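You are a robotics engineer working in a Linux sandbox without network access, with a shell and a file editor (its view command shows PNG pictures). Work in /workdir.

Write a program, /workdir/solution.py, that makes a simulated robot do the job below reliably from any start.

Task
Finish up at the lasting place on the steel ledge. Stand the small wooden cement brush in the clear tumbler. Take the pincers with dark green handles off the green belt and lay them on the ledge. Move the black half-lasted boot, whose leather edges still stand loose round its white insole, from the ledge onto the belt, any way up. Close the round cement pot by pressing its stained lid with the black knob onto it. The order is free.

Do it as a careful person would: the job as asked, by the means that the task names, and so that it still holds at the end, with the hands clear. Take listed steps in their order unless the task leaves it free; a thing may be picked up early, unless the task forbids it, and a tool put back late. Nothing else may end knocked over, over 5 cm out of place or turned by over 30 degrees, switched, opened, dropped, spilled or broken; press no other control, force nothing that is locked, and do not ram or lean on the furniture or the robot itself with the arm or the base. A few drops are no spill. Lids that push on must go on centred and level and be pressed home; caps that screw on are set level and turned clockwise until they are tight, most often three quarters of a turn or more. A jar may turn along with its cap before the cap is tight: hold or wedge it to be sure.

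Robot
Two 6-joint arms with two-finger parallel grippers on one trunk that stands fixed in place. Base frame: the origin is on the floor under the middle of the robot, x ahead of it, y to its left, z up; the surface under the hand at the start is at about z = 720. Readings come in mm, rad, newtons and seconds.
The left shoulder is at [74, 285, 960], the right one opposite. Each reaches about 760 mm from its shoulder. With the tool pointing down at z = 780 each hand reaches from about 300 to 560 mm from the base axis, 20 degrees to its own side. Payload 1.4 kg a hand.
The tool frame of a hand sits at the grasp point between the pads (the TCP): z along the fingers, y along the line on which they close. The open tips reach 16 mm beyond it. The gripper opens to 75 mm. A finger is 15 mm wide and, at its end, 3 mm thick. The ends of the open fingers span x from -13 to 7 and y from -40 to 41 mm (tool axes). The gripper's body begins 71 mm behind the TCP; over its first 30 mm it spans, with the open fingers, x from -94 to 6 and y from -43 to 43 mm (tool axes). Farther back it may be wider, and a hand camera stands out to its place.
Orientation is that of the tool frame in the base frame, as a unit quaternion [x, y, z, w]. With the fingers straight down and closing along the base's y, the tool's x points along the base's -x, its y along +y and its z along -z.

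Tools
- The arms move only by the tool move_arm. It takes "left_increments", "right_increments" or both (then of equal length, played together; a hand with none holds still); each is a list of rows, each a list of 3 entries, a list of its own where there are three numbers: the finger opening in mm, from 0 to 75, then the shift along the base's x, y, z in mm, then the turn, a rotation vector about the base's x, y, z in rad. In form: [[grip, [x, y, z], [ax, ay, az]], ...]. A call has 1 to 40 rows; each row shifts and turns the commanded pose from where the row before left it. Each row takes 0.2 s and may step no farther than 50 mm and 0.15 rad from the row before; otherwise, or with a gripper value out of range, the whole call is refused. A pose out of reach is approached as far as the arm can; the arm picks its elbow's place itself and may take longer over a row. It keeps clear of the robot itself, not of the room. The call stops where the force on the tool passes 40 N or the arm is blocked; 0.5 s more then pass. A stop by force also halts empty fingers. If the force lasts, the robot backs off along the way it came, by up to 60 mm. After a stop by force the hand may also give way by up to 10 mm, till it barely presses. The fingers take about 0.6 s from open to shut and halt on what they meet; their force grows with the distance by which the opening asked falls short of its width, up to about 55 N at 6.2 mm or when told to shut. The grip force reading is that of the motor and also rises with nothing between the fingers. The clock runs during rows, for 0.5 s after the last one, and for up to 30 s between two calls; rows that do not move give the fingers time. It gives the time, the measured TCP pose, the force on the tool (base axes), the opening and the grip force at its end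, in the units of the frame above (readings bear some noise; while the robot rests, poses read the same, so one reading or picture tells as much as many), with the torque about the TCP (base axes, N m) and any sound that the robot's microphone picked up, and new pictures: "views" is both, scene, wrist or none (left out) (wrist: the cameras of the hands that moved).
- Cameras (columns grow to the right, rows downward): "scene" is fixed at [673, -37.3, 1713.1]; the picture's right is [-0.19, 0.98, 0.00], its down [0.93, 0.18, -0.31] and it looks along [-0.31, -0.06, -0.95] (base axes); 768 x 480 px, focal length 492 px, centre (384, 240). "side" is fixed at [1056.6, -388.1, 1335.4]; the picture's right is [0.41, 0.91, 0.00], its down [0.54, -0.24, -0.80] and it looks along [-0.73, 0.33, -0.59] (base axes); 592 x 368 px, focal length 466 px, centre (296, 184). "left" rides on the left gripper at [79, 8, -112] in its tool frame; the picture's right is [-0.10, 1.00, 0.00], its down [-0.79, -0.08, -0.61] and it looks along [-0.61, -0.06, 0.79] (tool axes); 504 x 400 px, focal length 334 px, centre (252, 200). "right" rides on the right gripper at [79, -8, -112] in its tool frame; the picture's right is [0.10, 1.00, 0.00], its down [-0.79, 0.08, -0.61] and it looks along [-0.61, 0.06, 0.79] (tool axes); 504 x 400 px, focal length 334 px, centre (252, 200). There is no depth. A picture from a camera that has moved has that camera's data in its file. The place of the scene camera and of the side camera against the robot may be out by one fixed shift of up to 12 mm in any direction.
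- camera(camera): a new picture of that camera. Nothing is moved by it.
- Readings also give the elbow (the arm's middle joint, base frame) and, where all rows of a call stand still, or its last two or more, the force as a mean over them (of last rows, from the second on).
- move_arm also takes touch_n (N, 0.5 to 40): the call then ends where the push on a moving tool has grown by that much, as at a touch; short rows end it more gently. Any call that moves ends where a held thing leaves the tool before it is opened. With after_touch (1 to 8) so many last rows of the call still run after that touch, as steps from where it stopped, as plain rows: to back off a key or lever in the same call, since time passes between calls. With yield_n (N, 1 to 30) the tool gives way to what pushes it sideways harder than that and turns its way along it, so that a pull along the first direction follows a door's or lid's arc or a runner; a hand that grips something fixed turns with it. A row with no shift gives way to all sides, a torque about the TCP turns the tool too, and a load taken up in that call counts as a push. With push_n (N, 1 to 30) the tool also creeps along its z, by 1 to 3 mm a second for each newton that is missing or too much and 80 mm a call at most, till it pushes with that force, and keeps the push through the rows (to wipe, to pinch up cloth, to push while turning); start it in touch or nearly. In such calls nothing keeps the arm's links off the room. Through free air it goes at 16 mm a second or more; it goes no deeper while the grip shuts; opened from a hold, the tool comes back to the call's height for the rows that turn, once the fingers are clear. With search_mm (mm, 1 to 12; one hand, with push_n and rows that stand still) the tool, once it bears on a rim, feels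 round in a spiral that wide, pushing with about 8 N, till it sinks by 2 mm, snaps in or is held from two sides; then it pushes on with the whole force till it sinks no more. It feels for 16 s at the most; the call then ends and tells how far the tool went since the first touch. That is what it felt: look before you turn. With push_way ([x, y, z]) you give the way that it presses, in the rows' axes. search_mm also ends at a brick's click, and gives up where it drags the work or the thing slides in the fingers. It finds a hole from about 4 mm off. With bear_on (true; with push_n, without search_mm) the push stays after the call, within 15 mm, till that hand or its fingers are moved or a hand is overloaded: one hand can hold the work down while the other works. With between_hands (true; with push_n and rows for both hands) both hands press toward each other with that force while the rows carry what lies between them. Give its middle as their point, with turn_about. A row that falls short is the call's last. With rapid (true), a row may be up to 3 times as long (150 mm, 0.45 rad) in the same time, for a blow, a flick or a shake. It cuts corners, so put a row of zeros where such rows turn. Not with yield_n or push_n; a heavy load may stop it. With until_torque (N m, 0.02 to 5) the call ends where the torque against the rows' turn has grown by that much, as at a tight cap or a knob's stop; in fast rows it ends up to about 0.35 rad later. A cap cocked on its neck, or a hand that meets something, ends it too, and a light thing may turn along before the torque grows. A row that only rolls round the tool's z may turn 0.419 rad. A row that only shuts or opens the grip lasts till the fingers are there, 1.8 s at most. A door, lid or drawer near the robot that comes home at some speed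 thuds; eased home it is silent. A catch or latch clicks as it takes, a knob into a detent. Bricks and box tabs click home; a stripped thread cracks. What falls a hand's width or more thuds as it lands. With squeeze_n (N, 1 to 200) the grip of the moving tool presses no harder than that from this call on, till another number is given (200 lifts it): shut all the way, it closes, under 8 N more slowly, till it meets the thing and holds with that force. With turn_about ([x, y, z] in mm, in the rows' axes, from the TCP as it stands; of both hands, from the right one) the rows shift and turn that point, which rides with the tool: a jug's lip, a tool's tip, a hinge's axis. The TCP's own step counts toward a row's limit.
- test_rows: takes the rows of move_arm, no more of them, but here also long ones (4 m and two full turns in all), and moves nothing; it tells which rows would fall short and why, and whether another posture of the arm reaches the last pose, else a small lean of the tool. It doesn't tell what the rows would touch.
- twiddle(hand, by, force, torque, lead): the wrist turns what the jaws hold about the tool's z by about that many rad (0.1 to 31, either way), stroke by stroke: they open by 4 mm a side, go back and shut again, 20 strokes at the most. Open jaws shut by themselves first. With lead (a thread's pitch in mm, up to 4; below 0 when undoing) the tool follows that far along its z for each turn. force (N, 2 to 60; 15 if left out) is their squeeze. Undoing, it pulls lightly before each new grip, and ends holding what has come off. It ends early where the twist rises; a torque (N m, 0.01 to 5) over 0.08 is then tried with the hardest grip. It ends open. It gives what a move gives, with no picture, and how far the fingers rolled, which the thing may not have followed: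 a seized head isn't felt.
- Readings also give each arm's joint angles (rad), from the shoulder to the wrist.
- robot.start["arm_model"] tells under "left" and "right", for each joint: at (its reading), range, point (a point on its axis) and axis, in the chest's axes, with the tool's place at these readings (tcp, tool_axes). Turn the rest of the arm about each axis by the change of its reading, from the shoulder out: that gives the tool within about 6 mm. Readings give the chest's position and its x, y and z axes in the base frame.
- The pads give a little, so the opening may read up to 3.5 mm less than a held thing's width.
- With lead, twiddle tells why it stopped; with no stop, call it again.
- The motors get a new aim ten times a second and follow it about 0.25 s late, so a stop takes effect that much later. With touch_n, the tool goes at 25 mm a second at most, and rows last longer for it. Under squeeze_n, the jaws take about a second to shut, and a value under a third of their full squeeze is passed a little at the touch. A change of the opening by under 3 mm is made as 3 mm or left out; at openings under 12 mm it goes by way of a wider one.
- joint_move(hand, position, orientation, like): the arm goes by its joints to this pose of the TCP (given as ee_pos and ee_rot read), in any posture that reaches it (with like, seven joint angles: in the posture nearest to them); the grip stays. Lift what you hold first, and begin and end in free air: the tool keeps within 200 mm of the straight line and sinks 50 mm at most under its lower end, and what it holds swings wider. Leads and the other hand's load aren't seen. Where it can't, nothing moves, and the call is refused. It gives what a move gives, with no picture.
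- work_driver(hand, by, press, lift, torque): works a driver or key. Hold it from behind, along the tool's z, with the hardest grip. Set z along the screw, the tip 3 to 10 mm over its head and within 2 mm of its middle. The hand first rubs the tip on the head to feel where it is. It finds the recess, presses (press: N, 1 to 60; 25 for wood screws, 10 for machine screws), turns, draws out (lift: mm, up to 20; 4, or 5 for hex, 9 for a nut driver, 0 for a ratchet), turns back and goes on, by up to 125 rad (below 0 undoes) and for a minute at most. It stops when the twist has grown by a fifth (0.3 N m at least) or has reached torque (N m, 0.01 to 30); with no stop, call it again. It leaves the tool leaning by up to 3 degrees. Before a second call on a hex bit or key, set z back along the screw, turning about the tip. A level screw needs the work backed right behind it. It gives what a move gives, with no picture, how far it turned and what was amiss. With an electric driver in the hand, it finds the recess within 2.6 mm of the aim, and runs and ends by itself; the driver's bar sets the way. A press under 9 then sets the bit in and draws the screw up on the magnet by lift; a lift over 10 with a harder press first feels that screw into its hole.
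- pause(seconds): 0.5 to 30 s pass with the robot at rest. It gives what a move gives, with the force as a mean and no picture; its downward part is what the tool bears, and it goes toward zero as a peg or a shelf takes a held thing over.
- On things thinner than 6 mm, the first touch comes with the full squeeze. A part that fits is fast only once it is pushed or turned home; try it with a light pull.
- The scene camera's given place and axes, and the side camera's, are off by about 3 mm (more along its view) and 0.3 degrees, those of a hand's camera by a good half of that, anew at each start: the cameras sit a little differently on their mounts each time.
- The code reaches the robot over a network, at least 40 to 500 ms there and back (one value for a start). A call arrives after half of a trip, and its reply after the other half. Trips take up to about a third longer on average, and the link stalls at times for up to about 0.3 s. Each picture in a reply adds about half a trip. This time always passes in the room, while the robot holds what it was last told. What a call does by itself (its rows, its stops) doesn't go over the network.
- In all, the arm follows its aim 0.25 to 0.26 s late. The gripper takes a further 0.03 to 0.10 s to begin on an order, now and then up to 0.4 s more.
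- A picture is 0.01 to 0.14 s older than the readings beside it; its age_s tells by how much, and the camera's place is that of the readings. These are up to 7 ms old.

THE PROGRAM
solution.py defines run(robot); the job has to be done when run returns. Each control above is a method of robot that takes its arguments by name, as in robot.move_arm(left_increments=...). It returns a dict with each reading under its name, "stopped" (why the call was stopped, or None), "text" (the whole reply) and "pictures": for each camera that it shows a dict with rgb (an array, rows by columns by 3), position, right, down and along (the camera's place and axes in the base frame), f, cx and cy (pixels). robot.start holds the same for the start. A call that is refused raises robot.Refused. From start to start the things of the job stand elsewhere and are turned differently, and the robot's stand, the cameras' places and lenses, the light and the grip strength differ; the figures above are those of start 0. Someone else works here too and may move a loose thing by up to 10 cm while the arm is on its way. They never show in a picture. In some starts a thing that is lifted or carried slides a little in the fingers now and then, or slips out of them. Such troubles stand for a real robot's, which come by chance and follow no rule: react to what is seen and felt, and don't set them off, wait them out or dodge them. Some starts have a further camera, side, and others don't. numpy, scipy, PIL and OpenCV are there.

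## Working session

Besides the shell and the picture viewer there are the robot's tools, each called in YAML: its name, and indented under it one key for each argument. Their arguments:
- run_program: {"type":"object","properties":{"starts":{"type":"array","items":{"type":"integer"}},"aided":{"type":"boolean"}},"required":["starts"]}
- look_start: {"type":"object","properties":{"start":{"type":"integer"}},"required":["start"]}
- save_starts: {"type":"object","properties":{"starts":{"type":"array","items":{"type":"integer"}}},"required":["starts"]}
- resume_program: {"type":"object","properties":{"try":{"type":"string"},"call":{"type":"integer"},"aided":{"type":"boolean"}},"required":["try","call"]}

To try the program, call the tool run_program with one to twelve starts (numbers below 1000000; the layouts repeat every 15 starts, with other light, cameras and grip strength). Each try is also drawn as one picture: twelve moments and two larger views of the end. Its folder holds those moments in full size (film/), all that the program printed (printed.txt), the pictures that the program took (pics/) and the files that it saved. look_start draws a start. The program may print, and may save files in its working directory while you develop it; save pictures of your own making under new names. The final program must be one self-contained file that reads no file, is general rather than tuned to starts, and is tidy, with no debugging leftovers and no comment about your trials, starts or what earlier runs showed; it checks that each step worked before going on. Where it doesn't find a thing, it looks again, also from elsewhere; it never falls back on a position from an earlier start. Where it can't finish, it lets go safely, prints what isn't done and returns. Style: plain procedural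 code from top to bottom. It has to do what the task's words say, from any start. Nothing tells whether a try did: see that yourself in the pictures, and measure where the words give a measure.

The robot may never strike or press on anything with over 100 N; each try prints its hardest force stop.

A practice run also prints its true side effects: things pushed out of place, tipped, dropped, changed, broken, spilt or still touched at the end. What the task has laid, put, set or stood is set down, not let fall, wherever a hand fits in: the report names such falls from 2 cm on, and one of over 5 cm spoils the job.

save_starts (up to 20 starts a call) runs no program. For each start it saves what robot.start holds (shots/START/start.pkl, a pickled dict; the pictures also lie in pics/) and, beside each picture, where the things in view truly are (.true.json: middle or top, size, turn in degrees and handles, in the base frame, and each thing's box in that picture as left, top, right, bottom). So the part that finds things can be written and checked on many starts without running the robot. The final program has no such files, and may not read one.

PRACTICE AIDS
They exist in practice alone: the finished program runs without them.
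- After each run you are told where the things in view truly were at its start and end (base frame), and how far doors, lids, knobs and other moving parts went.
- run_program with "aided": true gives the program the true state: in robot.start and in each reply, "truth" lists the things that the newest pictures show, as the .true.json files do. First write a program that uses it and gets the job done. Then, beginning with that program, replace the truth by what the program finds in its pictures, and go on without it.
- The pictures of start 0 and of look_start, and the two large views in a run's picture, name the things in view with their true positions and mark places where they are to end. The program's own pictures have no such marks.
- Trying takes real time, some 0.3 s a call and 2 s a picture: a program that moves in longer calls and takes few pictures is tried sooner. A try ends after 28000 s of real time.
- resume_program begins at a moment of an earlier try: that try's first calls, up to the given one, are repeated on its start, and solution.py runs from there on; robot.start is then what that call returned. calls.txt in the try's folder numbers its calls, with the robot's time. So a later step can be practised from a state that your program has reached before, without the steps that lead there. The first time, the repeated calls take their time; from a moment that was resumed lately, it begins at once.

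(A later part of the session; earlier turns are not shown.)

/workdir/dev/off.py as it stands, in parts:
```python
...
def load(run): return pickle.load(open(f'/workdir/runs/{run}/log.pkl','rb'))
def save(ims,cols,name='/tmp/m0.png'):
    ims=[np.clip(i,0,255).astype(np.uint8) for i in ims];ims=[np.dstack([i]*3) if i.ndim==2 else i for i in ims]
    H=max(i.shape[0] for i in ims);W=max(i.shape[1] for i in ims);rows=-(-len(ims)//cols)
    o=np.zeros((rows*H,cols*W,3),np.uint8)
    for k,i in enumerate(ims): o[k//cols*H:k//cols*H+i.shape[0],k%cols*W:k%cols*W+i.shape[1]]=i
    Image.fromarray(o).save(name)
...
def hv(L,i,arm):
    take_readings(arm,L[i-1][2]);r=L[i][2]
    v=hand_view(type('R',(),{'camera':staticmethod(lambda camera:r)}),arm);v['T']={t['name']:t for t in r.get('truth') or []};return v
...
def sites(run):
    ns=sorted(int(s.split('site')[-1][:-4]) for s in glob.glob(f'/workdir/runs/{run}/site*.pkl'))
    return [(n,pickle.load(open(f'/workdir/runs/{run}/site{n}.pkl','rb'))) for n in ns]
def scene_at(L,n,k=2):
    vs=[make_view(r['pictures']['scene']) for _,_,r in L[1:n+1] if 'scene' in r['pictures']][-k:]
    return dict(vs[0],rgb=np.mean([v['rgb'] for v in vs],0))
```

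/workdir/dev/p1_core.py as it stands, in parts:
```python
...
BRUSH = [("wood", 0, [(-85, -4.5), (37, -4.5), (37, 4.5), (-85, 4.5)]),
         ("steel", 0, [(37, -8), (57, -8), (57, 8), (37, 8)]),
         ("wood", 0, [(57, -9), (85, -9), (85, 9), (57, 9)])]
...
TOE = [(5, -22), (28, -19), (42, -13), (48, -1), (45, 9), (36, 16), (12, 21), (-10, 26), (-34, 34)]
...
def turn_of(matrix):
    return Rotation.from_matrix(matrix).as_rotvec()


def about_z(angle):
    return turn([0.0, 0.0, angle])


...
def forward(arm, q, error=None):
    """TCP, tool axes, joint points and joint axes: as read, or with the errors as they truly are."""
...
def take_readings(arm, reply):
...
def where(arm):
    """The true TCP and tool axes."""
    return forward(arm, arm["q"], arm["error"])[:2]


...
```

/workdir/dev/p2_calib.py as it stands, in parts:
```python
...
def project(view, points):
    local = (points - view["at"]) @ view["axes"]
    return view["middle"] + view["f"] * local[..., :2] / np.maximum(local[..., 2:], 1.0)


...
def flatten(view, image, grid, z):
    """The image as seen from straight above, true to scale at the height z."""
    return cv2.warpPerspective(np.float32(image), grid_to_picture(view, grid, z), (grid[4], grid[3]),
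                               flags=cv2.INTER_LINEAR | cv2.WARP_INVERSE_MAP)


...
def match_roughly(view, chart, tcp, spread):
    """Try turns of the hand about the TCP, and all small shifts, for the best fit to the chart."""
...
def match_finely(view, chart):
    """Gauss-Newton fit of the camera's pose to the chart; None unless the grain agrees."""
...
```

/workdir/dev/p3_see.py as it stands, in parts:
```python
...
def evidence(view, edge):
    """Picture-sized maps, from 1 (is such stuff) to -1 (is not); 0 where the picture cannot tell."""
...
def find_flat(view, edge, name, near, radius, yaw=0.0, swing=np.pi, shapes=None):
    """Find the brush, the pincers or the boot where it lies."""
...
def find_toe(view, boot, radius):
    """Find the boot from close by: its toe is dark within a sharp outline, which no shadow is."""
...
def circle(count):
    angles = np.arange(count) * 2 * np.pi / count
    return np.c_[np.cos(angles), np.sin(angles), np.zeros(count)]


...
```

```bash
cd /workdir/dev && cat > nt.sh <<'E'
# usage: sh nt.sh RUNNO start... : short notes (things shown only when they change)
n=$1; shift
python - $n "$@" <<'P'
import sys,re
for s in sys.argv[2:]:
    print('==',s);last={};out=''
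    for l in open(f'/workdir/runs/{sys.argv[1]}_start{s}/notes.txt'):
        l=re.sub(r' w[0-9.]* s[0-9]+','',l.strip());l=re.sub(r' p\[[^]]*\]','',l)
        if 'survey' in l:
            th={m[0]:(int(m[1]),int(m[2]),m[3]) for m in re.findall(r'([a-z]{3})\[(-?\d+), (-?\d+)\]([0-9.]+)',l)}
            ch=[f'{k}{v}'.replace("'",'').replace(' ','') for k,v in th.items() if k not in last or abs(v[0]-last[k][0])+abs(v[1]-last[k][1])>4]+[f'NO-{k}' for k in last if k not in th]
            last=th;out+='\nS'+l.split()[0]+' '+' '.join(ch)+' | '
        else: out+=re.sub(r'\s+',' ',l).replace('check ','')+'; '
    print(out.strip())
P
E
sh nt.sh 021 132 133 130 124 122 126
```

```text
== 132
S38 lid(548,-358,0.91) pot(281,-405,0.76) tum(303,219,0.83) bru(493,-268,0.58) pin(595,-123,0.68) boo(303,-215,0.83) | 41 pot [1.5 4.5] 0.81/1.00; 44 lid [ 0. -1.5] 0.95/1.00; 47 lid [1.5 0. ] 0.76/0.86; 62 rim [-0.4 -0.7 0. ] 0.36 F-1; 64 over F2; 72 contact F9; 77 pressed F27; 83 lid lean 0.8 0.87; 
S86 lid(287,-398,0.62) pot(287,-398,0.62) | 89 tumbler [ 9. 12.] 0.85/1.00; 92 brush [-1. -1.] 0.33/0.45; 95 brush [-1. 1.] 0.37/0.50; 
S107 bru(487,-268,0.63) | 110 tumbler [ 9. 12.] 0.84/1.00; 113 brush [-1. -1.] 0.32/0.46; 117 brush [0. 1.] 0.34/0.50; 126 scene [-1.5 0. 0. ] 0.66 F3; 136 lag 8.5 F1; 140 stood 1.00 22 F0; 
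S144 tum(306,232,0.79) bru(333,219,1.00) | 147 pincers [-1.5 6.8] 0.51/1.00; 
S156 pin(586,-122,0.67) | 159 pincers [ 1. -3.] 0.47/0.62; 163 pincers [-1. 5.] 0.38/0.50; 
S178 pin(593,-125,0.68) | 181 pincers [ 0. -5.] 0.54/0.70; 186 pincers [0. 3.] 0.45/0.58; 
S202 pin(597,-130,0.68) | 205 pincers [-1. -6.] 0.53/0.73; 210 pincers [0. 2.] 0.44/0.60; 
S225 pin(550,-347,0.70) | 
S229  | 
S233  | 
S237  | 
S241  |
== 133
S38 lid(508,-446,0.91) pot(305,-441,0.77) tum(259,117,0.71) bru(453,-356,0.60) pin(654,-107,0.65) boo(265,-300,0.80) | 41 pot [0. 0.] 0.78/1.00; 44 lid [0. 0.] 0.97/1.00; 47 lid [0. 0.] 0.74/0.87; 64 rim [-0.8 -0.7 0. ] 0.30 F-1; 71 over F-3; 80 contact F7; 88 pressed F29; 94 lid lean 1.7 0.77; 
S97 lid(311,-435,0.65) pot(311,-435,0.65) | 100 tumbler [-3. 0.] 0.91/1.00; 103 brush [0. 0.] 0.34/0.44; 107 brush [1. 1.] 0.35/0.48; 
S116  | 119 tumbler [-1.5 1.5] 0.91/1.00; 122 brush [0. 0.] 0.34/0.44; 126 brush [1. 2.] 0.37/0.48; 
S137  | 140 tumbler [-1.5 0. ] 0.91/1.00; 143 brush [0. 0.] 0.35/0.44; 147 brush [1. 1.] 0.36/0.48; 157 scene [0. 0. 0.] 0.64 F2; 168 lag 7.1 F0; 172 stood 1.00 22 F-0; 
S176 bru(288,119,1.00) | 179 boot [1. 0.] 0.78/1.00; 182 boot [ 0. -4.] 0.79/1.00; 191 dragged F-2; 
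S200 boo(497,-391,0.94) | 203 pincers [0.1 3.4] 0.54/0.86; 207 pincers [-0. 0.4] 0.56/0.90; 
S224 pin(308,-174,0.36) |
== 130
S38 lid(466,-405,0.93) pot(259,-414,0.76) tum(283,12,0.80) bru(412,-317,0.42) pin(554,-138,0.64) boo(223,-265,0.79) | 41 pot [0. 1.5] 0.85/1.00; 44 lid [-3. -3.] 0.99/1.00; 48 lid [0. 0.] 0.75/0.84; 62 rim [-0.4 -0.3 0. ] 0.27 F-0; 69 over F-1; 77 contact F9; 82 pressed F28; 88 lid lean 1.7 0.73; 
S91 lid(257,-405,0.56) pot(257,-405,0.56) | 94 tumbler [-1.5 4.5] 0.90/1.00; 97 brush [-4. 1.] 0.34/0.46; 100 brush [-1. 2.] 0.34/0.49; 109 scene [-1.5 3. 0. ] 0.57 F3; 120 lag 7.7 F0; 124 stood 1.00 15 F1; 
S128 tum(284,20,0.74) bru(288,40,1.00) | 131 pincers [2.8 1.9] 0.55/0.74; 134 pincers [0. 0.] 0.56/0.77; 
S143 pin(542,-142,0.68) | 146 pincers [3. 2.] 0.50/0.69; 149 pincers [-0.9 -1. ] 0.47/0.73; 
S163 pin(540,-196,0.64) | 166 pincers [3. 3.] 0.51/0.73; 169 pincers [-0. 1.] 0.49/0.75; 
S186 pin(493,-401,0.60) | 189 boot [-4. 0.] 0.59/1.00; 193 boot [-1. -1.] 0.57/1.00; 206 dragged F-1; 
S214 boo(470,-260,0.93) | 217 pincers [1. 3.] 0.50/0.71; 222 pincers [0. 1.] 0.51/0.72; 
S240 pin(264,-199,0.38) |
== 124
S38 lid(570,-458,0.87) pot(413,-520,0.78) tum(398,40,0.88) bru(515,-366,0.62) pin(626,-225,0.65) boo(325,-317,0.82) | 41 pot [-18. -6.] 0.71/0.99; 44 lid [-6. 1.5] 0.98/1.00; 48 lid [1.5 0. ] 0.79/0.89; 66 rim [ 1.4 -2.2 0. ] 0.28 F-1; 70 over F1; 78 contact F7; 87 pressed F24; 93 lid lean 0.9 0.72; 
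S96 lid(402,-526,0.57) pot(402,-526,0.57) | 99 tumbler [ 0. -4.5] 0.92/1.00; 102 brush [-2. 2.] 0.73/0.84; 107 brush [0. 1.] 0.73/0.87; 
S124 bru(515,-303,0.72) | 127 tumbler [ 1.5 -4.5] 0.92/1.00; 130 brush [-4. 5.] 0.34/0.44; 135 brush [34. 9.] -0.17/0.43; 
S139 bru(553,-386,0.85) | 142 tumbler [ 1.5 -4.5] 0.92/1.00; 145 brush [-7. 4.] 0.34/0.43; 150 brush [ 0. -2.] 0.38/0.51; 
S160  | 163 tumbler [ 0. -4.5] 0.92/1.00; 166 brush [-1. 4.] 0.79/0.85; 170 brush [0. 0.] 0.80/0.87; 
S184 bru(519,-304,0.73) | 
S188  | 
S192  | 
S196  | 
S200  | 203 pincers [-0.5 4. ] 0.60/0.81; 207 pincers [0.7 0.7] 0.62/0.83; 
S221 pin(634,-229,0.66) | 224 pincers [1.1 3.9] 0.53/0.79; 229 pincers [0.4 0.7] 0.60/0.83; 
S248 pin(376,195,0.42) | 251 tumbler [ 0. -3.] 0.91/1.00; 254 brush [-4. 13.] 0.29/0.38; 259 brush [ 0. -12.] 0.42/0.56; 
S266 pin(374,190,0.42) | 269 tumbler [-1.5 -3. ] 0.90/1.00; 272 brush [-4. 13.] 0.29/0.37; 277 brush [ 0. -12.] 0.41/0.56; 
S284  | 287 tumbler [-1.5 -3. ] 0.91/1.00; 290 brush [-4. 13.] 0.29/0.37; 294 brush [ 0. -13.] 0.43/0.58; 
S301  | 304 tumbler [-1.5 -3. ] 0.90/1.00; 307 brush [-4. 14.] 0.28/0.36; 311 brush [ 0. -14.] 0.40/0.59; 
S318  | 
S325  | 
S332  | 
S339  | 
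S346  |
== 122
S38 lid(516,-394,0.92) pot(299,-400,0.79) tum(354,14,0.80) bru(462,-306,0.57) pin(699,-151,0.71) boo(272,-254,0.80) | 41 pot [0. 0.] 0.79/1.00; 44 lid [ 0. -1.5] 0.97/1.00; 48 lid [0. 0.] 0.74/0.85; 67 rim [0.2 0.1 0. ] 0.27 F-2; 74 over F-2; 83 contact F8; 90 pressed F29; 96 lid lean 2.5 0.78; 
S99 lid(299,-396,0.68) | 102 tumbler [1.5 3. ] 0.89/1.00; 105 brush [-1. -2.] 0.38/0.48; 109 brush [1. 2.] 0.36/0.50; 
S120  | 123 tumbler [1.5 3. ] 0.89/1.00; 126 brush [-1. -2.] 0.37/0.47; 131 brush [1. 1.] 0.37/0.50; 142 scene [0. 0. 0.] 0.68 F2; 153 lag 6.6 F-0; 157 stood 1.00 15 F0; 
S161 bru(368,40,1.00) | 164 pincers [-0.6 0.6] 0.74/0.94; 167 pincers [-0.7 0.7] 0.76/1.00; 
S182 pin(549,-399,0.67) | 185 boot [2. 5.] 0.68/1.00; 189 boot [ 2. -1.] 0.66/1.00; 
S203 bru(373,22,1.00) boo(275,-249,0.81) | 206 boot [2. 5.] 0.67/1.00; 210 boot [2. 0.] 0.67/1.00; 
S223 boo(283,-243,0.81) | 226 boot [4. 1.] 0.76/1.00; 230 boot [ 3. -4.] 0.78/1.00; 238 dragged F-0; 
S247 bru(368,40,1.00) boo(540,-242,0.94) | 250 pincers [2. 3.] 0.47/0.70; 254 pincers [0. 0.] 0.46/0.72; 
S274 pin(314,-240,0.39) |
== 126
S38 lid(569,-404,0.92) pot(357,-398,0.69) tum(293,200,0.82) bru(514,-314,0.64) pin(629,-228,0.61) boo(324,-263,0.82) | 41 pot [3. 1.5] 0.81/1.00; 44 lid [0. 0.] 0.96/1.00; 49 lid [-1.5 -1.5] 0.77/0.85; 64 rim [ 0.1 -1. 0. ] 0.26 F-1; 71 over F0; 80 contact F8; 88 pressed F28; 94 lid lean 1.6 0.84; 
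S97 lid(363,-392,0.50) pot(363,-392,0.50) | 100 tumbler [ 6. -3.] 0.93/1.00; 103 brush [-5. 2.] 0.36/0.46; 108 brush [1. 0.] 0.39/0.51; 119 scene [0. 0. 0.] 0.75 F-2; 129 lag 8.4 F0; 133 stood 1.00 22 F-0; 
S137 bru(321,185,1.00) | 140 pincers [ 1. -2.] 0.42/0.56; 143 pincers [0. 1.] 0.38/0.50; 
S154  | 157 pincers [2. 2.] 0.52/0.79; 162 pincers [ 0. -3.] 0.53/0.80; 
S176 pin(577,-409,0.63) | 179 boot [4. 3.] 0.74/1.00; 183 boot [ 1. -3.] 0.75/1.00; 192 dragged F-1; 
S201 boo(572,-264,0.90) | 204 pincers [0. 7.] 0.52/0.80; 209 pincers [-1. 0.] 0.47/0.80; 
S231 pin(669,-200,0.28) | 234 pincers [-40.6 28.4] -0.08/0.50; 
S241 pin(667,93,0.29) | 244 pincers [-7.3 9.7] 0.09/0.91; 
S251 pin(570,158,0.32) | 254 pincers [ 26.1 -19.6] 0.13/0.87; 
S264 pin(668,-203,0.28) |
```

```bash
cd /workdir/dev && cat > dump.py <<'E'
exec(open('/workdir/dev/off.py').read())
def dump(r,a,b):
    L=load(r);S=sites(r);arm=([s for n,s in S if n>b] or [S[-1][1]])[0]['arm'];print('--',r)
    for i in range(a,b+1):
        n,k,rp=L[i]
        if 'time' in rp and n!='pause':
            take_readings(arm,rp);p,R=where(arm);rows=k.get('right_increments',[[0]])
            tips=(p+np.array([(x,y*(arm['width']/2+2),16) for x in (-13,2) for y in (1,-1)])@R.T)[:,2]
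            print(i,f'{len(rows)}r g{rows[-1][0]:.0f}',p.round(),f'tip{tips.min():.1f}/{tips.max():.1f} w{arm["width"]}','F',arm['force'].round(),(rp['stopped'] or '')[14:70],rp.get('heard') or '')
if __name__=='__main__':
    a=sys.argv[1:]
    while a: dump(a[0],int(a[1]),int(a[2]));a=a[3:]
E
python dump.py 021_start133 108 113 021_start133 127 134 021_start133 148 153 021_start122 110 116 021_start132 96 103 021_start124 151 156
```

```text
-- 021_start133
108 3r g28 [ 453. -410.  746.] tip725.4/732.1 w28.2 F [-4.  2.  3.]  
109 1r g28 [ 453. -411.  746.] tip726.0/732.7 w28.2 F [-1.  1.  1.]  
110 4r g28 [ 455. -408.  735.] tip714.9/721.6 w28.2 F [-2.  0.  2.]  
111 6r g0 [ 455. -407.  737.] tip716.8/723.4 w0.0 F [0. 0. 2.]  
112 4r g28 [ 456. -407.  736.] tip716.1/722.9 w28.2 F [-0. -1.  2.]  
113 8r g28 [ 454. -443.  809.] tip789.1/796.0 w28.2 F [-4.  4. -1.]  
-- 021_start133
127 3r g28 [ 456. -410.  748.] tip728.1/734.8 w28.2 F [ 0. -1.  2.]  
128 1r g28 [ 453. -409.  744.] tip723.6/730.4 w28.2 F [ 4. -3. -2.]  
129 1r g28 [ 453. -409.  744.] tip723.7/730.6 w28.2 F [-2.  1. -1.]  
130 1r g28 [ 455. -410.  746.] tip725.4/732.1 w28.2 F [-4.  2.  0.]  
131 4r g28 [ 459. -410.  740.] tip719.8/726.7 w28.2 F [-2.  0.  2.]  
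132 6r g0 [ 457. -409.  737.] tip717.2/723.7 w0.0 F [-0.  0.  1.]  
133 4r g28 [ 457. -409.  737.] tip716.9/723.9 w28.2 F [-0.  0.  0.]  
134 8r g28 [ 454. -446.  810.] tip789.5/796.3 w28.2 F [ 0. -0. -3.]  
-- 021_start133
148 4r g28 [ 456. -411.  746.] tip726.3/732.9 w28.2 F [ 3. -3.  1.]  
149 4r g28 [ 456. -408.  732.] tip711.6/718.3 w28.2 F [-1.  0.  1.]  
150 6r g0 [ 456. -408.  731.] tip710.5/717.0 w7.4 F [ 1. -1.  1.]  
151 8r g0 [ 455. -409.  772.] tip752.1/758.9 w7.4 F [ 0. -0. -2.]  
152 1r g0 [ 457. -410.  783.] tip763.1/769.6 w7.4 F [-0.  0. -0.]  
153 40r g0 [ 266.   83. 1009.] tip996.4/1008.7 w7.4 F [ 1. -1. -1.]  
-- 021_start122
110 3r g28 [ 461. -365.  750.] tip729.0/737.0 w28.4 F [ 0. -1.  1.]  
111 1r g28 [ 460. -363.  745.] tip724.9/733.1 w28.4 F [-6.  3.  3.]  
112 1r g28 [ 459. -363.  742.] tip721.7/729.7 w28.4 F [ 3. -2. -2.]  
113 1r g28 [ 457. -363.  743.] tip722.4/730.7 w28.4 F [-0.  0. -2.]  
114 3r g28 [ 465. -363.  740.] tip719.7/728.2 w28.4 F [ 2. -2.  0.]  
115 6r g0 [ 465. -361.  742.] tip721.8/729.7 w0.0 F [ 1. -1.  2.]  
116 4r g28 [ 465. -362.  741.] tip720.3/728.6 w27.9 F [ 0. -1.  1.]  
-- 021_start132
96 4r g28 [ 488. -326.  748.] tip727.5/735.5 w27.5 F [-5.  2.  3.]  
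97 1r g28 [ 488. -326.  745.] tip725.0/732.9 w27.5 F [ 2. -1. -0.]  
98 1r g28 [ 488. -326.  745.] tip724.6/732.5 w27.5 F [-2.  1.  2.]  
99 1r g28 [ 488. -326.  745.] tip724.7/732.6 w27.5 F [ 2. -2. -1.]  
100 4r g28 [ 489. -321.  736.] tip715.6/723.5 w27.6 F [ 1. -1.  1.]  
101 6r g0 [ 489. -321.  736.] tip715.5/723.3 w7.8 F [-2. -0.  2.]  
102 8r g0 [ 487. -321.  768.] tip747.2/755.2 w0.0 F [-1.  1.  0.]  7 (right hand): the held thing left the tool; the comma 
103 4r g28 [ 487. -321.  768.] tip747.1/755.5 w28.0 F [-0.  0.  1.]  
-- 021_start124
151 3r g28 [ 541. -442.  752.] tip728.5/744.3 w27.6 F [-3.  3.  3.]  
152 1r g28 [ 541. -442.  752.] tip727.7/743.5 w27.6 F [ 2. -3.  0.]  
153 1r g28 [ 540. -441.  750.] tip726.3/741.9 w27.6 F [-0. -1.  1.]  
154 4r g28 [ 542. -433.  736.] tip711.8/727.3 w27.6 F [-4.  3.  2.]  
155 6r g0 [ 544. -433.  740.] tip719.6/727.3 w0.0 F [-3.  1.  2.]  
156 4r g28 [ 545. -434.  739.] tip715.4/731.4 w28.1 F [-2. -1.  1.]  
```

```bash
cd /workdir/dev && python dump.py 021_start132 164 173 021_start132 188 198 021_start132 212 221 021_start130 135 139 021_start130 151 159  021_start130 171 177 021_start124 209 217 021_start126 145 150
```

```text
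-- 021_start132
164 4r g75 [ 582. -122.  748.] tip726.0/735.6 w75.0 F [-15.  -3.   3.]  
165 1r g75 [ 586. -122.  749.] tip726.4/737.5 w75.0 F [ 2. -1.  0.]  
166 1r g75 [ 585. -123.  749.] tip726.3/737.1 w75.0 F [-3. -0.  1.]  
167 4r g75 [ 587. -121.  739.] tip717.0/727.9 w75.0 F [-8. -2.  3.]  
168 6r g0 [ 584. -115.  741.] tip720.6/727.5 w10.9 F [ 2. -0.  3.]  
169 2r g0 [ 584. -115.  741.] tip721.1/728.0 w10.9 F [ 7.  1. -1.]  
170 1r g0 [ 583. -115.  744.] tip723.7/730.3 w6.6 F [-0.  2.  0.]  
171 1r g0 [ 582. -116.  745.] tip724.8/731.0 w6.5 F [-6. -0. -2.]  
172 3r g0 [ 582. -116.  744.] tip724.4/730.8 w6.5 F [13.  1. -2.]  
173 4r g30 [ 581. -116.  744.] tip723.8/731.1 w30.5 F [2. 0. 0.]  
-- 021_start132
188 2r g75 [ 592. -130.  751.] tip731.0/737.3 w75.0 F [ 3. -1.  0.]  
189 1r g75 [ 592. -130.  743.] tip722.8/729.5 w75.0 F [-6. -1.  2.]  
190 1r g75 [ 590. -130.  738.] tip717.8/724.6 w75.0 F [ 6.  0. -2.]  
191 3r g75 [ 596. -127.  742.] tip721.4/728.5 w75.0 F [ 8.  1. -0.]  
192 6r g0 [ 591. -119.  746.] tip726.2/732.4 w6.3 F [ 4. -1.  2.]  
193 2r g0 [ 591. -119.  747.] tip727.0/733.2 w6.3 F [11.  0. -2.]  
194 1r g0 [ 590. -120.  747.] tip727.2/733.3 w6.2 F [-8. -0. -1.]  
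195 1r g0 [ 587. -122.  748.] tip728.3/734.3 w6.2 F [14.  3. -6.]  
196 3r g0 [ 588. -122.  748.] tip728.3/734.3 w6.2 F [-7. -1. -0.]  
197 4r g30 [ 589. -122.  750.] tip730.3/736.8 w30.2 F [-6. -0.  2.]  
198 8r g30 [ 581. -155.  823.] tip802.7/809.5 w30.2 F [ 5.  1. -3.]  
-- 021_start132
212 1r g75 [ 597. -136.  751.] tip728.7/739.9 w74.8 F [-9. -1.  2.]  
213 1r g75 [ 591. -138.  743.] tip721.7/731.4 w74.8 F [-14.  -1.   3.]  
214 1r g75 [ 594. -137.  748.] tip726.3/736.8 w74.8 F [-14.  -2.   2.]  
215 4r g75 [ 598. -135.  739.] tip716.3/727.3 w74.8 F [-12.  -2.   3.]  
216 6r g0 [ 601. -132.  743.] tip721.3/731.0 w42.1 F [ 4. -0.  3.]  
217 7r g0 [ 584. -138.  753.] tip733.4/739.2 w41.8 F [ 7.  0. -8.]  
218 3r g0 [ 607. -135.  793.] tip771.6/781.6 w41.8 F [-7. -1. -4.]  
219 1r g0 [ 597. -133.  780.] tip758.5/767.7 w41.8 F [13.  2. -6.]  
220 15r g0 [ 541. -380.  777.] tip757.1/763.0 w0.0 F [-2.  0. -1.]  13 (right hand): the held thing left the tool; the comm 
221 4r g75 [ 541. -380.  776.] tip754.5/764.8 w75.0 F [-0.  0. -1.]  
-- 021_start130
135 3r g75 [ 549. -139.  745.] tip728.7/731.9 w74.9 F [-4. -2.  2.]  
136 5r g75 [ 551. -139.  733.] tip717.0/720.1 w74.9 F [6. 1. 4.]  
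137 6r g0 [ 554. -137.  733.] tip717.1/720.3 w44.5 F [-1. -2.  3.]  
138 7r g0 [ 548. -139.  769.] tip752.8/755.7 w0.0 F [-0.  0. -0.]  7 (right hand): the held thing left the tool; the comma 
139 4r g75 [ 548. -140.  769.] tip752.8/755.8 w74.9 F [ 1. -1. -0.]  
-- 021_start130
151 1r g75 [ 536. -143.  740.] tip723.6/725.2 w74.9 F [ 7.  3. -1.]  
152 1r g75 [ 536. -144.  743.] tip726.7/728.4 w74.9 F [-5. -2.  1.]  
153 1r g75 [ 538. -143.  742.] tip725.6/727.2 w74.9 F [-4. -1.  1.]  
154 4r g75 [ 541. -142.  736.] tip720.1/721.9 w74.9 F [-3.  0.  1.]  
155 6r g0 [ 541. -142.  734.] tip718.1/719.8 w44.2 F [2. 2. 1.]  
156 7r g0 [ 532. -144.  756.] tip740.1/741.3 w43.8 F [ 4.  2. -6.]  
157 2r g0 [ 544. -140.  784.] tip767.7/769.5 w43.8 F [14.  5. -6.]  
158 14r g0 [ 540. -247.  776.] tip759.5/760.7 w0.0 F [-1.  0. -0.]  6 (right hand): the held thing left the tool; the comma 
159 4r g75 [ 539. -247.  774.] tip758.2/759.4 w74.9 F [-2. -0. -0.]  
-- 021_start130
171 1r g75 [ 540. -194.  746.] tip729.6/731.4 w74.9 F [4. 1. 0.]  
172 1r g75 [ 534. -195.  742.] tip726.1/727.5 w74.9 F [-5. -2.  1.]  
173 1r g75 [ 535. -195.  741.] tip724.7/726.1 w74.9 F [-6. -0.  1.]  
174 4r g75 [ 536. -195.  733.] tip716.8/718.2 w74.9 F [-7. -2.  3.]  
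175 6r g0 [ 536. -194.  733.] tip716.6/718.1 w43.2 F [-2. -0.  3.]  
176 7r g0 [ 526. -198.  754.] tip738.0/739.2 w43.2 F [-0.  0. -8.]  
177 2r g0 [ 539. -194.  780.] tip764.2/765.7 w43.2 F [15.  2. -6.]  
-- 021_start124
209 1r g75 [ 623. -232.  745.] tip726.7/737.4 w74.5 F [-9. -0.  2.]  
210 4r g75 [ 622. -230.  734.] tip716.6/726.6 w74.8 F [-14.  -3.   2.]  
211 6r g0 [ 620. -229.  744.] tip728.3/734.5 w6.2 F [-4. -0.  0.]  3 (right hand): the held thing left the tool; the comma 
212 2r g0 [ 618. -230.  746.] tip730.2/736.3 w6.2 F [ 5.  0. -3.]  
213 1r g0 [ 618. -230.  750.] tip734.0/740.0 w6.2 F [ 5.  0. -4.]  
214 1r g0 [ 619. -229.  750.] tip734.0/740.1 w6.2 F [-3. -0. -2.]  
215 4r g0 [ 620. -229.  745.] tip728.9/735.1 w6.2 F [-2. -0. -2.]  
216 4r g30 [ 626. -228.  748.] tip731.2/739.5 w30.1 F [ 0. -0. -1.]  
217 8r g30 [ 615. -260.  817.] tip800.7/809.0 w30.1 F [ 6.  0. -2.]  
-- 021_start126
145 1r g75 [ 629. -228.  745.] tip724.1/731.8 w74.5 F [ 2. -1.  0.]  
146 1r g75 [ 627. -228.  742.] tip721.9/728.8 w74.5 F [ 8. -0. -1.]  
147 1r g75 [ 626. -228.  745.] tip724.3/731.3 w74.5 F [13. -2. -2.]  
148 4r g75 [ 635. -225.  747.] tip725.1/734.7 w74.5 F [ 3. -1. -0.]  
149 6r g0 [ 634. -225.  748.] tip729.4/732.7 w0.0 F [-6. -1.  1.]  
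150 4r g75 [ 636. -225.  746.] tip724.5/734.3 w75.0 F [2. 0. 1.]  
```

```bash
cd /workdir/dev && python dump.py 021_start122 190 200 021_start122 211 220 021_start122 231 243 021_start130 194 211; cat > /tmp/a.py <<'E'
exec(open('/workdir/dev/off.py').read())
ims=[]
for r,idx in (('021_start122',(185,189,206,210,226,230)),('021_start130',(189,193))):
    L=load(r)
    for i in idx:
        s=[s for n,s in sites(r) if n<i][-1];v=hv(L,i,s['arm']);im=np.ascontiguousarray(v['rgb'].copy());b=s['things']['boot']
        f=find_toe(v,b,20)
        pts=f['at']+np.c_[np.array(TOE),np.full(len(TOE),8)]@about_z(b['yaw']).T
        cv2.polylines(im,[np.int32(project(v,pts))],False,(255,0,0),1)
        cv2.circle(im,tuple(np.int32(project(v,f['at']+about_z(b['yaw'])@[5,0,0])).tolist()),3,(255,255,0),-1)
        ims.append(im[:260,90:420]);print(i,f['at'],np.degrees(b['yaw']).round(),where(s['arm'])[1][:,2].round(2).tolist(),np.degrees(np.arctan2(*where(s['arm'])[1][1::-1,1])).round())
save(ims,4)
E
python /tmp/a.py
```

```text
-- 021_start122
190 8r g66 [ 277. -256.  767.] tip749.0/751.4 w66.0 F [0. 2. 2.]  
191 1r g66 [ 276. -258.  766.] tip748.5/750.9 w66.0 F [-3.  0.  2.]  
192 1r g66 [ 274. -258.  767.] tip749.0/751.9 w66.0 F [ 0. -1.  0.]  
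193 1r g66 [ 275. -258.  767.] tip749.2/751.9 w66.0 F [-1. -1.  0.]  
194 3r g66 [ 282. -255.  758.] tip739.9/743.5 w66.0 F [3. 2. 0.]  
195 1r g66 [ 282. -256.  757.] tip738.5/742.2 w66.0 F [1. 0. 5.]  
196 1r g66 [ 281. -257.  756.] tip737.1/741.0 w66.2 F [-1. -1.  4.]  
197 6r g0 [ 287. -259.  758.] tip738.7/744.1 w56.5 F [ 0. -1.  4.]  
198 2r g0 [ 287. -258.  758.] tip738.3/743.7 w56.5 F [-2. -2. 13.]  
199 4r g66 [ 280. -260.  754.] tip734.7/739.1 w66.7 F [-0. -2.  6.]  
200 11r g66 [ 273. -242.  874.] tip855.3/859.3 w66.4 F [ 0. -1. -2.]  
-- 021_start122
211 8r g66 [ 279. -249.  768.] tip750.1/752.7 w66.4 F [-1.  1.  3.]  
212 1r g66 [ 278. -252.  767.] tip748.8/751.2 w66.4 F [-0.  2.  1.]  
213 1r g66 [ 279. -251.  767.] tip749.1/751.4 w66.4 F [ 0.  1. -0.]  
214 3r g66 [ 285. -251.  757.] tip738.9/742.3 w66.7 F [0. 0. 3.]  
215 1r g66 [ 284. -251.  757.] tip738.4/741.9 w66.7 F [-2. -0.  3.]  
216 1r g66 [ 284. -251.  756.] tip737.8/741.4 w66.7 F [ 0. -1.  5.]  
217 6r g0 [ 290. -254.  759.] tip739.8/745.6 w56.5 F [-2. -0.  3.]  1 (right hand): the force on the tool passed its limit  
218 2r g0 [ 291. -254.  759.] tip739.5/745.3 w56.5 F [-2. -1.  8.]  
219 4r g66 [ 290. -253.  756.] tip736.6/742.7 w66.4 F [-0. -0.  2.]  
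220 11r g66 [ 279. -234.  875.] tip855.9/860.8 w66.4 F [ 0. -1. -2.]  
-- 021_start122
231 8r g66 [ 289. -246.  767.] tip750.6/751.0 w66.4 F [0. 1. 2.]  
232 3r g66 [ 289. -247.  754.] tip738.3/738.4 w66.4 F [-1.  0.  3.]  
233 6r g0 [ 287. -247.  754.] tip737.3/737.9 w38.7 F [-0. -0.  2.]  
234 3r g0 [ 281. -249.  763.] tip746.0/747.3 w38.7 F [ 2. -0. -5.]  
235 1r g0 [ 282. -250.  765.] tip747.9/749.3 w38.7 F [-3.  1. -4.]  
236 1r g0 [ 284. -249.  767.] tip750.1/751.3 w38.5 F [ 0.  0. -7.]  
237 2r g0 [ 286. -261.  769.] tip752.6/753.7 w38.5 F [-1.  0. -4.]  
238 25r g0 [ 524. -247.  766.] tip748.7/751.2 w38.5 F [-14.   0.  -0.]  
239 3r g0 [ 528. -247.  762.] tip745.2/747.1 w38.3 F [-3. -2.  0.]  
240 1r g0 [ 537. -244.  759.] tip743.3/743.6 w38.3 F [-10.  -2.   1.]  
241 1r g0 [ 538. -247.  757.] tip740.6/740.6 w38.3 F [-9. -0.  1.]  
242 4r g0 [ 538. -246.  753.] tip736.9/736.9 w38.3 F [-2. -1.  1.]  
243 4r g62 [ 552. -245.  754.] tip736.6/740.1 w62.3 F [-6. -1.  0.]  
-- 021_start130
194 8r g66 [ 228. -267.  797.] tip772.2/788.7 w67.2 F [-1.  1.  2.]  
195 3r g66 [ 228. -267.  797.] tip772.2/788.7 w67.2 F [-1.  0.  2.]  
196 3r g66 [ 228. -267.  797.] tip772.2/788.7 w67.2 F [-1.  0.  1.]  
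197 3r g66 [ 228. -267.  797.] tip772.2/788.7 w67.2 F [-1.  0.  1.]  
198 11r g66 [ 228. -267.  797.] tip772.2/788.7 w67.2 F [-0.  0.  2.]  
199 3r g66 [ 228. -267.  797.] tip772.2/788.7 w67.2 F [-1.  0.  2.]  
200 3r g66 [ 228. -267.  797.] tip772.2/788.7 w67.2 F [-1.  2.  2.]  
201 6r g0 [ 231. -267.  795.] tip773.6/784.2 w40.0 F [-1.  0.  1.]  
202 3r g0 [ 232. -267.  841.] tip819.1/831.0 w39.0 F [ 0.  0. -9.]  
203 3r g0 [ 240. -262.  817.] tip796.9/805.1 w38.7 F [-1.  2. -1.]  
204 1r g0 [ 238. -264.  811.] tip790.0/799.1 w39.0 F [0. 1. 2.]  
205 1r g0 [ 236. -265.  808.] tip786.8/796.2 w39.0 F [1. 0. 1.]  
206 24r g0 [ 454. -268.  804.] tip781.4/795.1 w37.4 F [-9. -1. -1.]  
207 5r g0 [ 474. -268.  801.] tip779.4/790.0 w37.1 F [ 2.  2. -2.]  
208 5r g0 [ 474. -269.  797.] tip775.4/785.8 w37.1 F [-3. -1.  2.]  
209 4r g61 [ 477. -269.  796.] tip772.8/786.6 w61.4 F [-2.  0.  3.]  
210 12r g61 [ 489. -263.  919.] tip895.6/908.6 w61.1 F [ 5.  1. -1.]  
211 20r g61 [ 206. -556.  984.] tip967.1/968.0 w61.1 F [ 4. -7.  2.]  
185 [ 273.7 -249.   760. ] -87.0 [-0.0, -0.15, -0.99] -178.0
189 [ 275.7 -250.   760. ] -87.0 [0.01, -0.15, -0.99] -177.0
206 [ 276.7 -244.   760. ] -86.0 [0.0, -0.14, -0.99] -176.0
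210 [ 278.7 -244.   760. ] -86.0 [0.01, -0.15, -0.99] -175.0
226 [ 286.7 -242.   760. ] -82.0 [0.01, -0.0, -1.0] 9.0
230 [ 289.7 -246.   760. ] -82.0 [0.0, -0.0, -1.0] 8.0
189 [ 219.5 -265.   760. ] -86.0 [-0.19, -0.16, -0.97] -177.0
193 [ 218.5 -266.   760. ] -86.0 [-0.19, -0.16, -0.97] -176.0
```

View /tmp/m0.png

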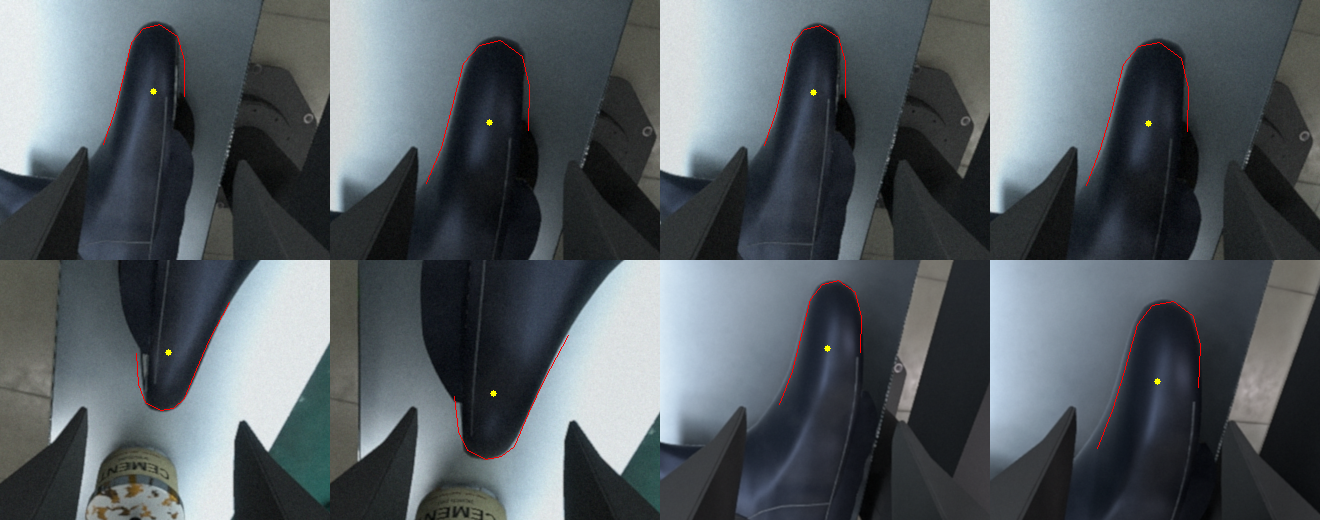

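```bash
cd /workdir/dev && cat > /tmp/a.py <<'E'
exec(open('/workdir/dev/off.py').read())
ims=[];ev=[]
for r,idx in (('021_start124',(254,259)),('021_start133',(103,107))):
    L=load(r)
    for i in idx:
        s=[s for n,s in sites(r) if n<i][-1];v=hv(L,i,s['arm']);im=np.ascontiguousarray(v['rgb'].copy());b=s['things']['brush']
        for _,_,P in BRUSH:
            pts=b['at']+np.c_[np.array(P),np.zeros(4)]@about_z(b['yaw']).T
            cv2.polylines(im,[np.int32(project(v,pts))],True,(255,0,0),1)
        ims.append(im[:300,70:450]);ev.append((evidence(v,s['edge'])['wood'][:300,70:450]+1)*127);print(i,where(s['arm'])[1][:,2].round(2).tolist())
save(ims+ev,4)
E
python /tmp/a.py
```

```text
254 [-0.0, 0.49, -0.87]
259 [-0.0, 0.52, -0.85]
103 [0.01, 0.43, -0.9]
107 [0.01, 0.44, -0.9]
```

View /tmp/m0.png

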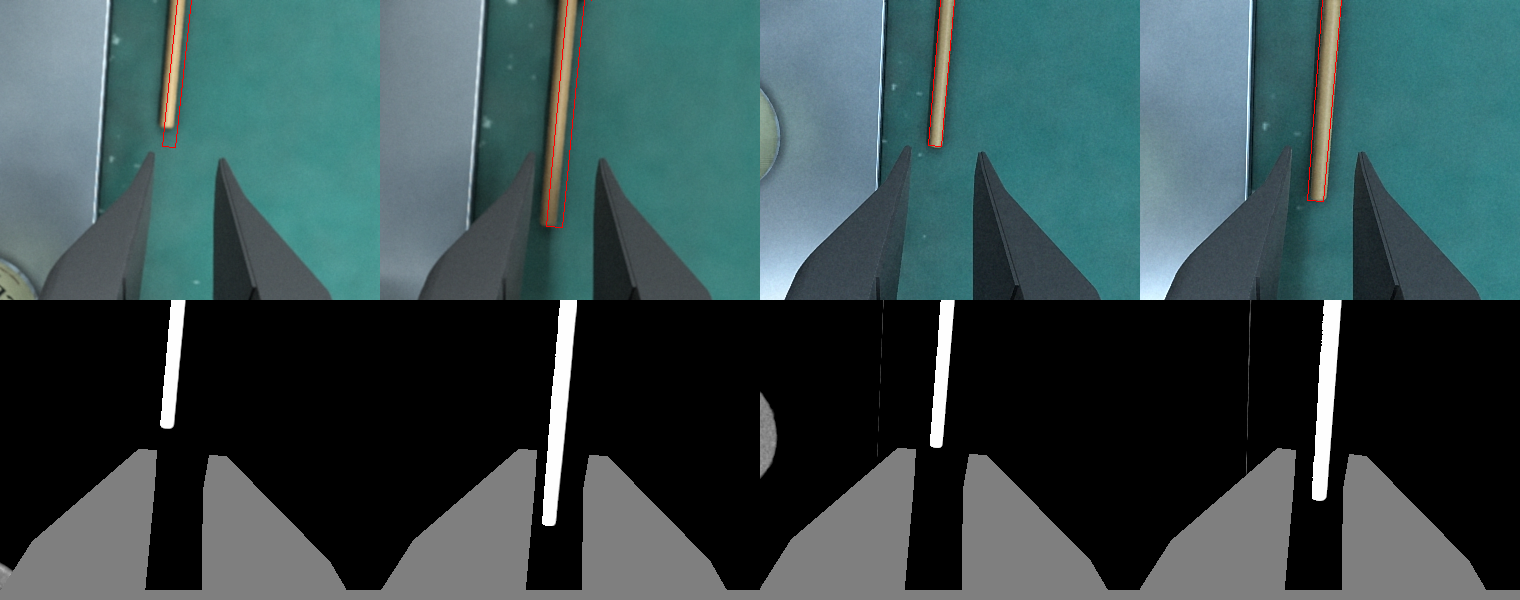

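```bash
cd /workdir/dev && cat > /tmp/a.py <<'E'
exec(open('/workdir/dev/off.py').read())
import copy
for r,idx in (('021_start124',(130,135,145,150,254,259,272,277)),('021_start133',(103,107)),('020_start101',(94,98))):
    L=load(r)
    for i in idx:
        s=[s for n,s in sites(r) if n<i][-1];arm=s['arm'];v=hv(L,i,arm)
        f=match_roughly(v,s['chart'],where(arm)[0],4.0);f=f and match_finely(f,s['chart'])
        o=f'{r[-3:]} {i} q{np.degrees(arm["q"]).round()} '
        if f:
            rot=f['axes']@v['mount_axes'].T;p=f['at']-rot@v['mount'];P,R=where(arm)
            ax=forward(arm,arm['q'],arm['error'])[3]
            o+=f'dp{p-P} dr{np.degrees(turn_of(rot@R.T))} ax4{ax[4].round(1)} dr.ax{np.degrees(ax[3:]@turn_of(rot@R.T))}'
        print(o)
E
python /tmp/a.py
```

```text
124 130 q[-27.  66.  48.  75.  63.  62.] dp[ 4.4 -5.   0.6] dr[ 0.1 -0.1 -0.2] ax4[-0.9  0.5  0.3] dr.ax[-0.  -0.2  0.2]
124 135 q[-24.  65.  65.  59.  61.  67.] 
124 145 q[-35.  65.  47.  64.  60.  52.] 
124 150 q[-32.  66.  58.  52.  59.  55.] 
124 254 q[-27.  75.  32.  82.  64.  62.] 
124 259 q[-23.  66.  63.  60.  61.  66.] 
124 272 q[-27.  76.  32.  82.  64.  62.] 
124 277 q[-23.  66.  63.  59.  61.  66.] 
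133 103 q[-33.  60.  58.  77.  70.  56.] dp[-1.   1.2  0.9] dr[ 0.4 -0.4 -0.1] ax4[-0.8  0.5  0.2] dr.ax[-0.1 -0.5 -0.1]
133 107 q[-31.  62.  68.  65.  69.  59.] 
101 94 q[-38.  66.  50.  77.  65.  46.] dp[  2.5 -14.    5. ] dr[ 0.2  0.6 -1.3] ax4[-0.7  0.6  0.3] dr.ax[ 0.6 -0.2  1.4]
101 98 q[-34.  62.  73.  59.  63.  50.] 
```

```bash
cd /workdir/dev && cat > /tmp/a.py <<'E'
exec(open('/workdir/dev/off.py').read())
ims=[];ev=[]
for r,c in (('021_start126',(377,-185)),('021_start122',(314,-240)),('021_start124',(376,195))):
    L=load(r);n,s=sites(r)[-1];sc=scene_at(L,n);e=s['edge']
    f=find_flat(sc,e,'pincers',np.array([*c,0.]),60);print(r,f['score'],f['seen'],f['at'])
    g=(c[0]-150,c[1]-150,0.8,375,375)
    im=np.ascontiguousarray(flatten(sc,sc['rgb'],g,728))
    for _,w,P in f['shape']:
        pts=f['at'][:2]+np.array(P)@about_z(f['yaw'])[:2,:2].T
        cv2.polylines(im,[np.int32((pts-g[:2])[:,::-1]/0.8)],False,(255,0,0),1)
    ims.append(im);ev.append((flatten(sc,evidence(sc,e)['solid'],g,728)+1)*127)
save(ims+ev,3)
E
python /tmp/a.py
```

```text
021_start126 -0.14788605272769928 0.4573326 [ 369. -189.  730.]
021_start122 0.04402332752943039 0.45460176 [ 317. -239.  730.]
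021_start124 0.20972231030464172 0.46127746 [377. 195. 730.]
```

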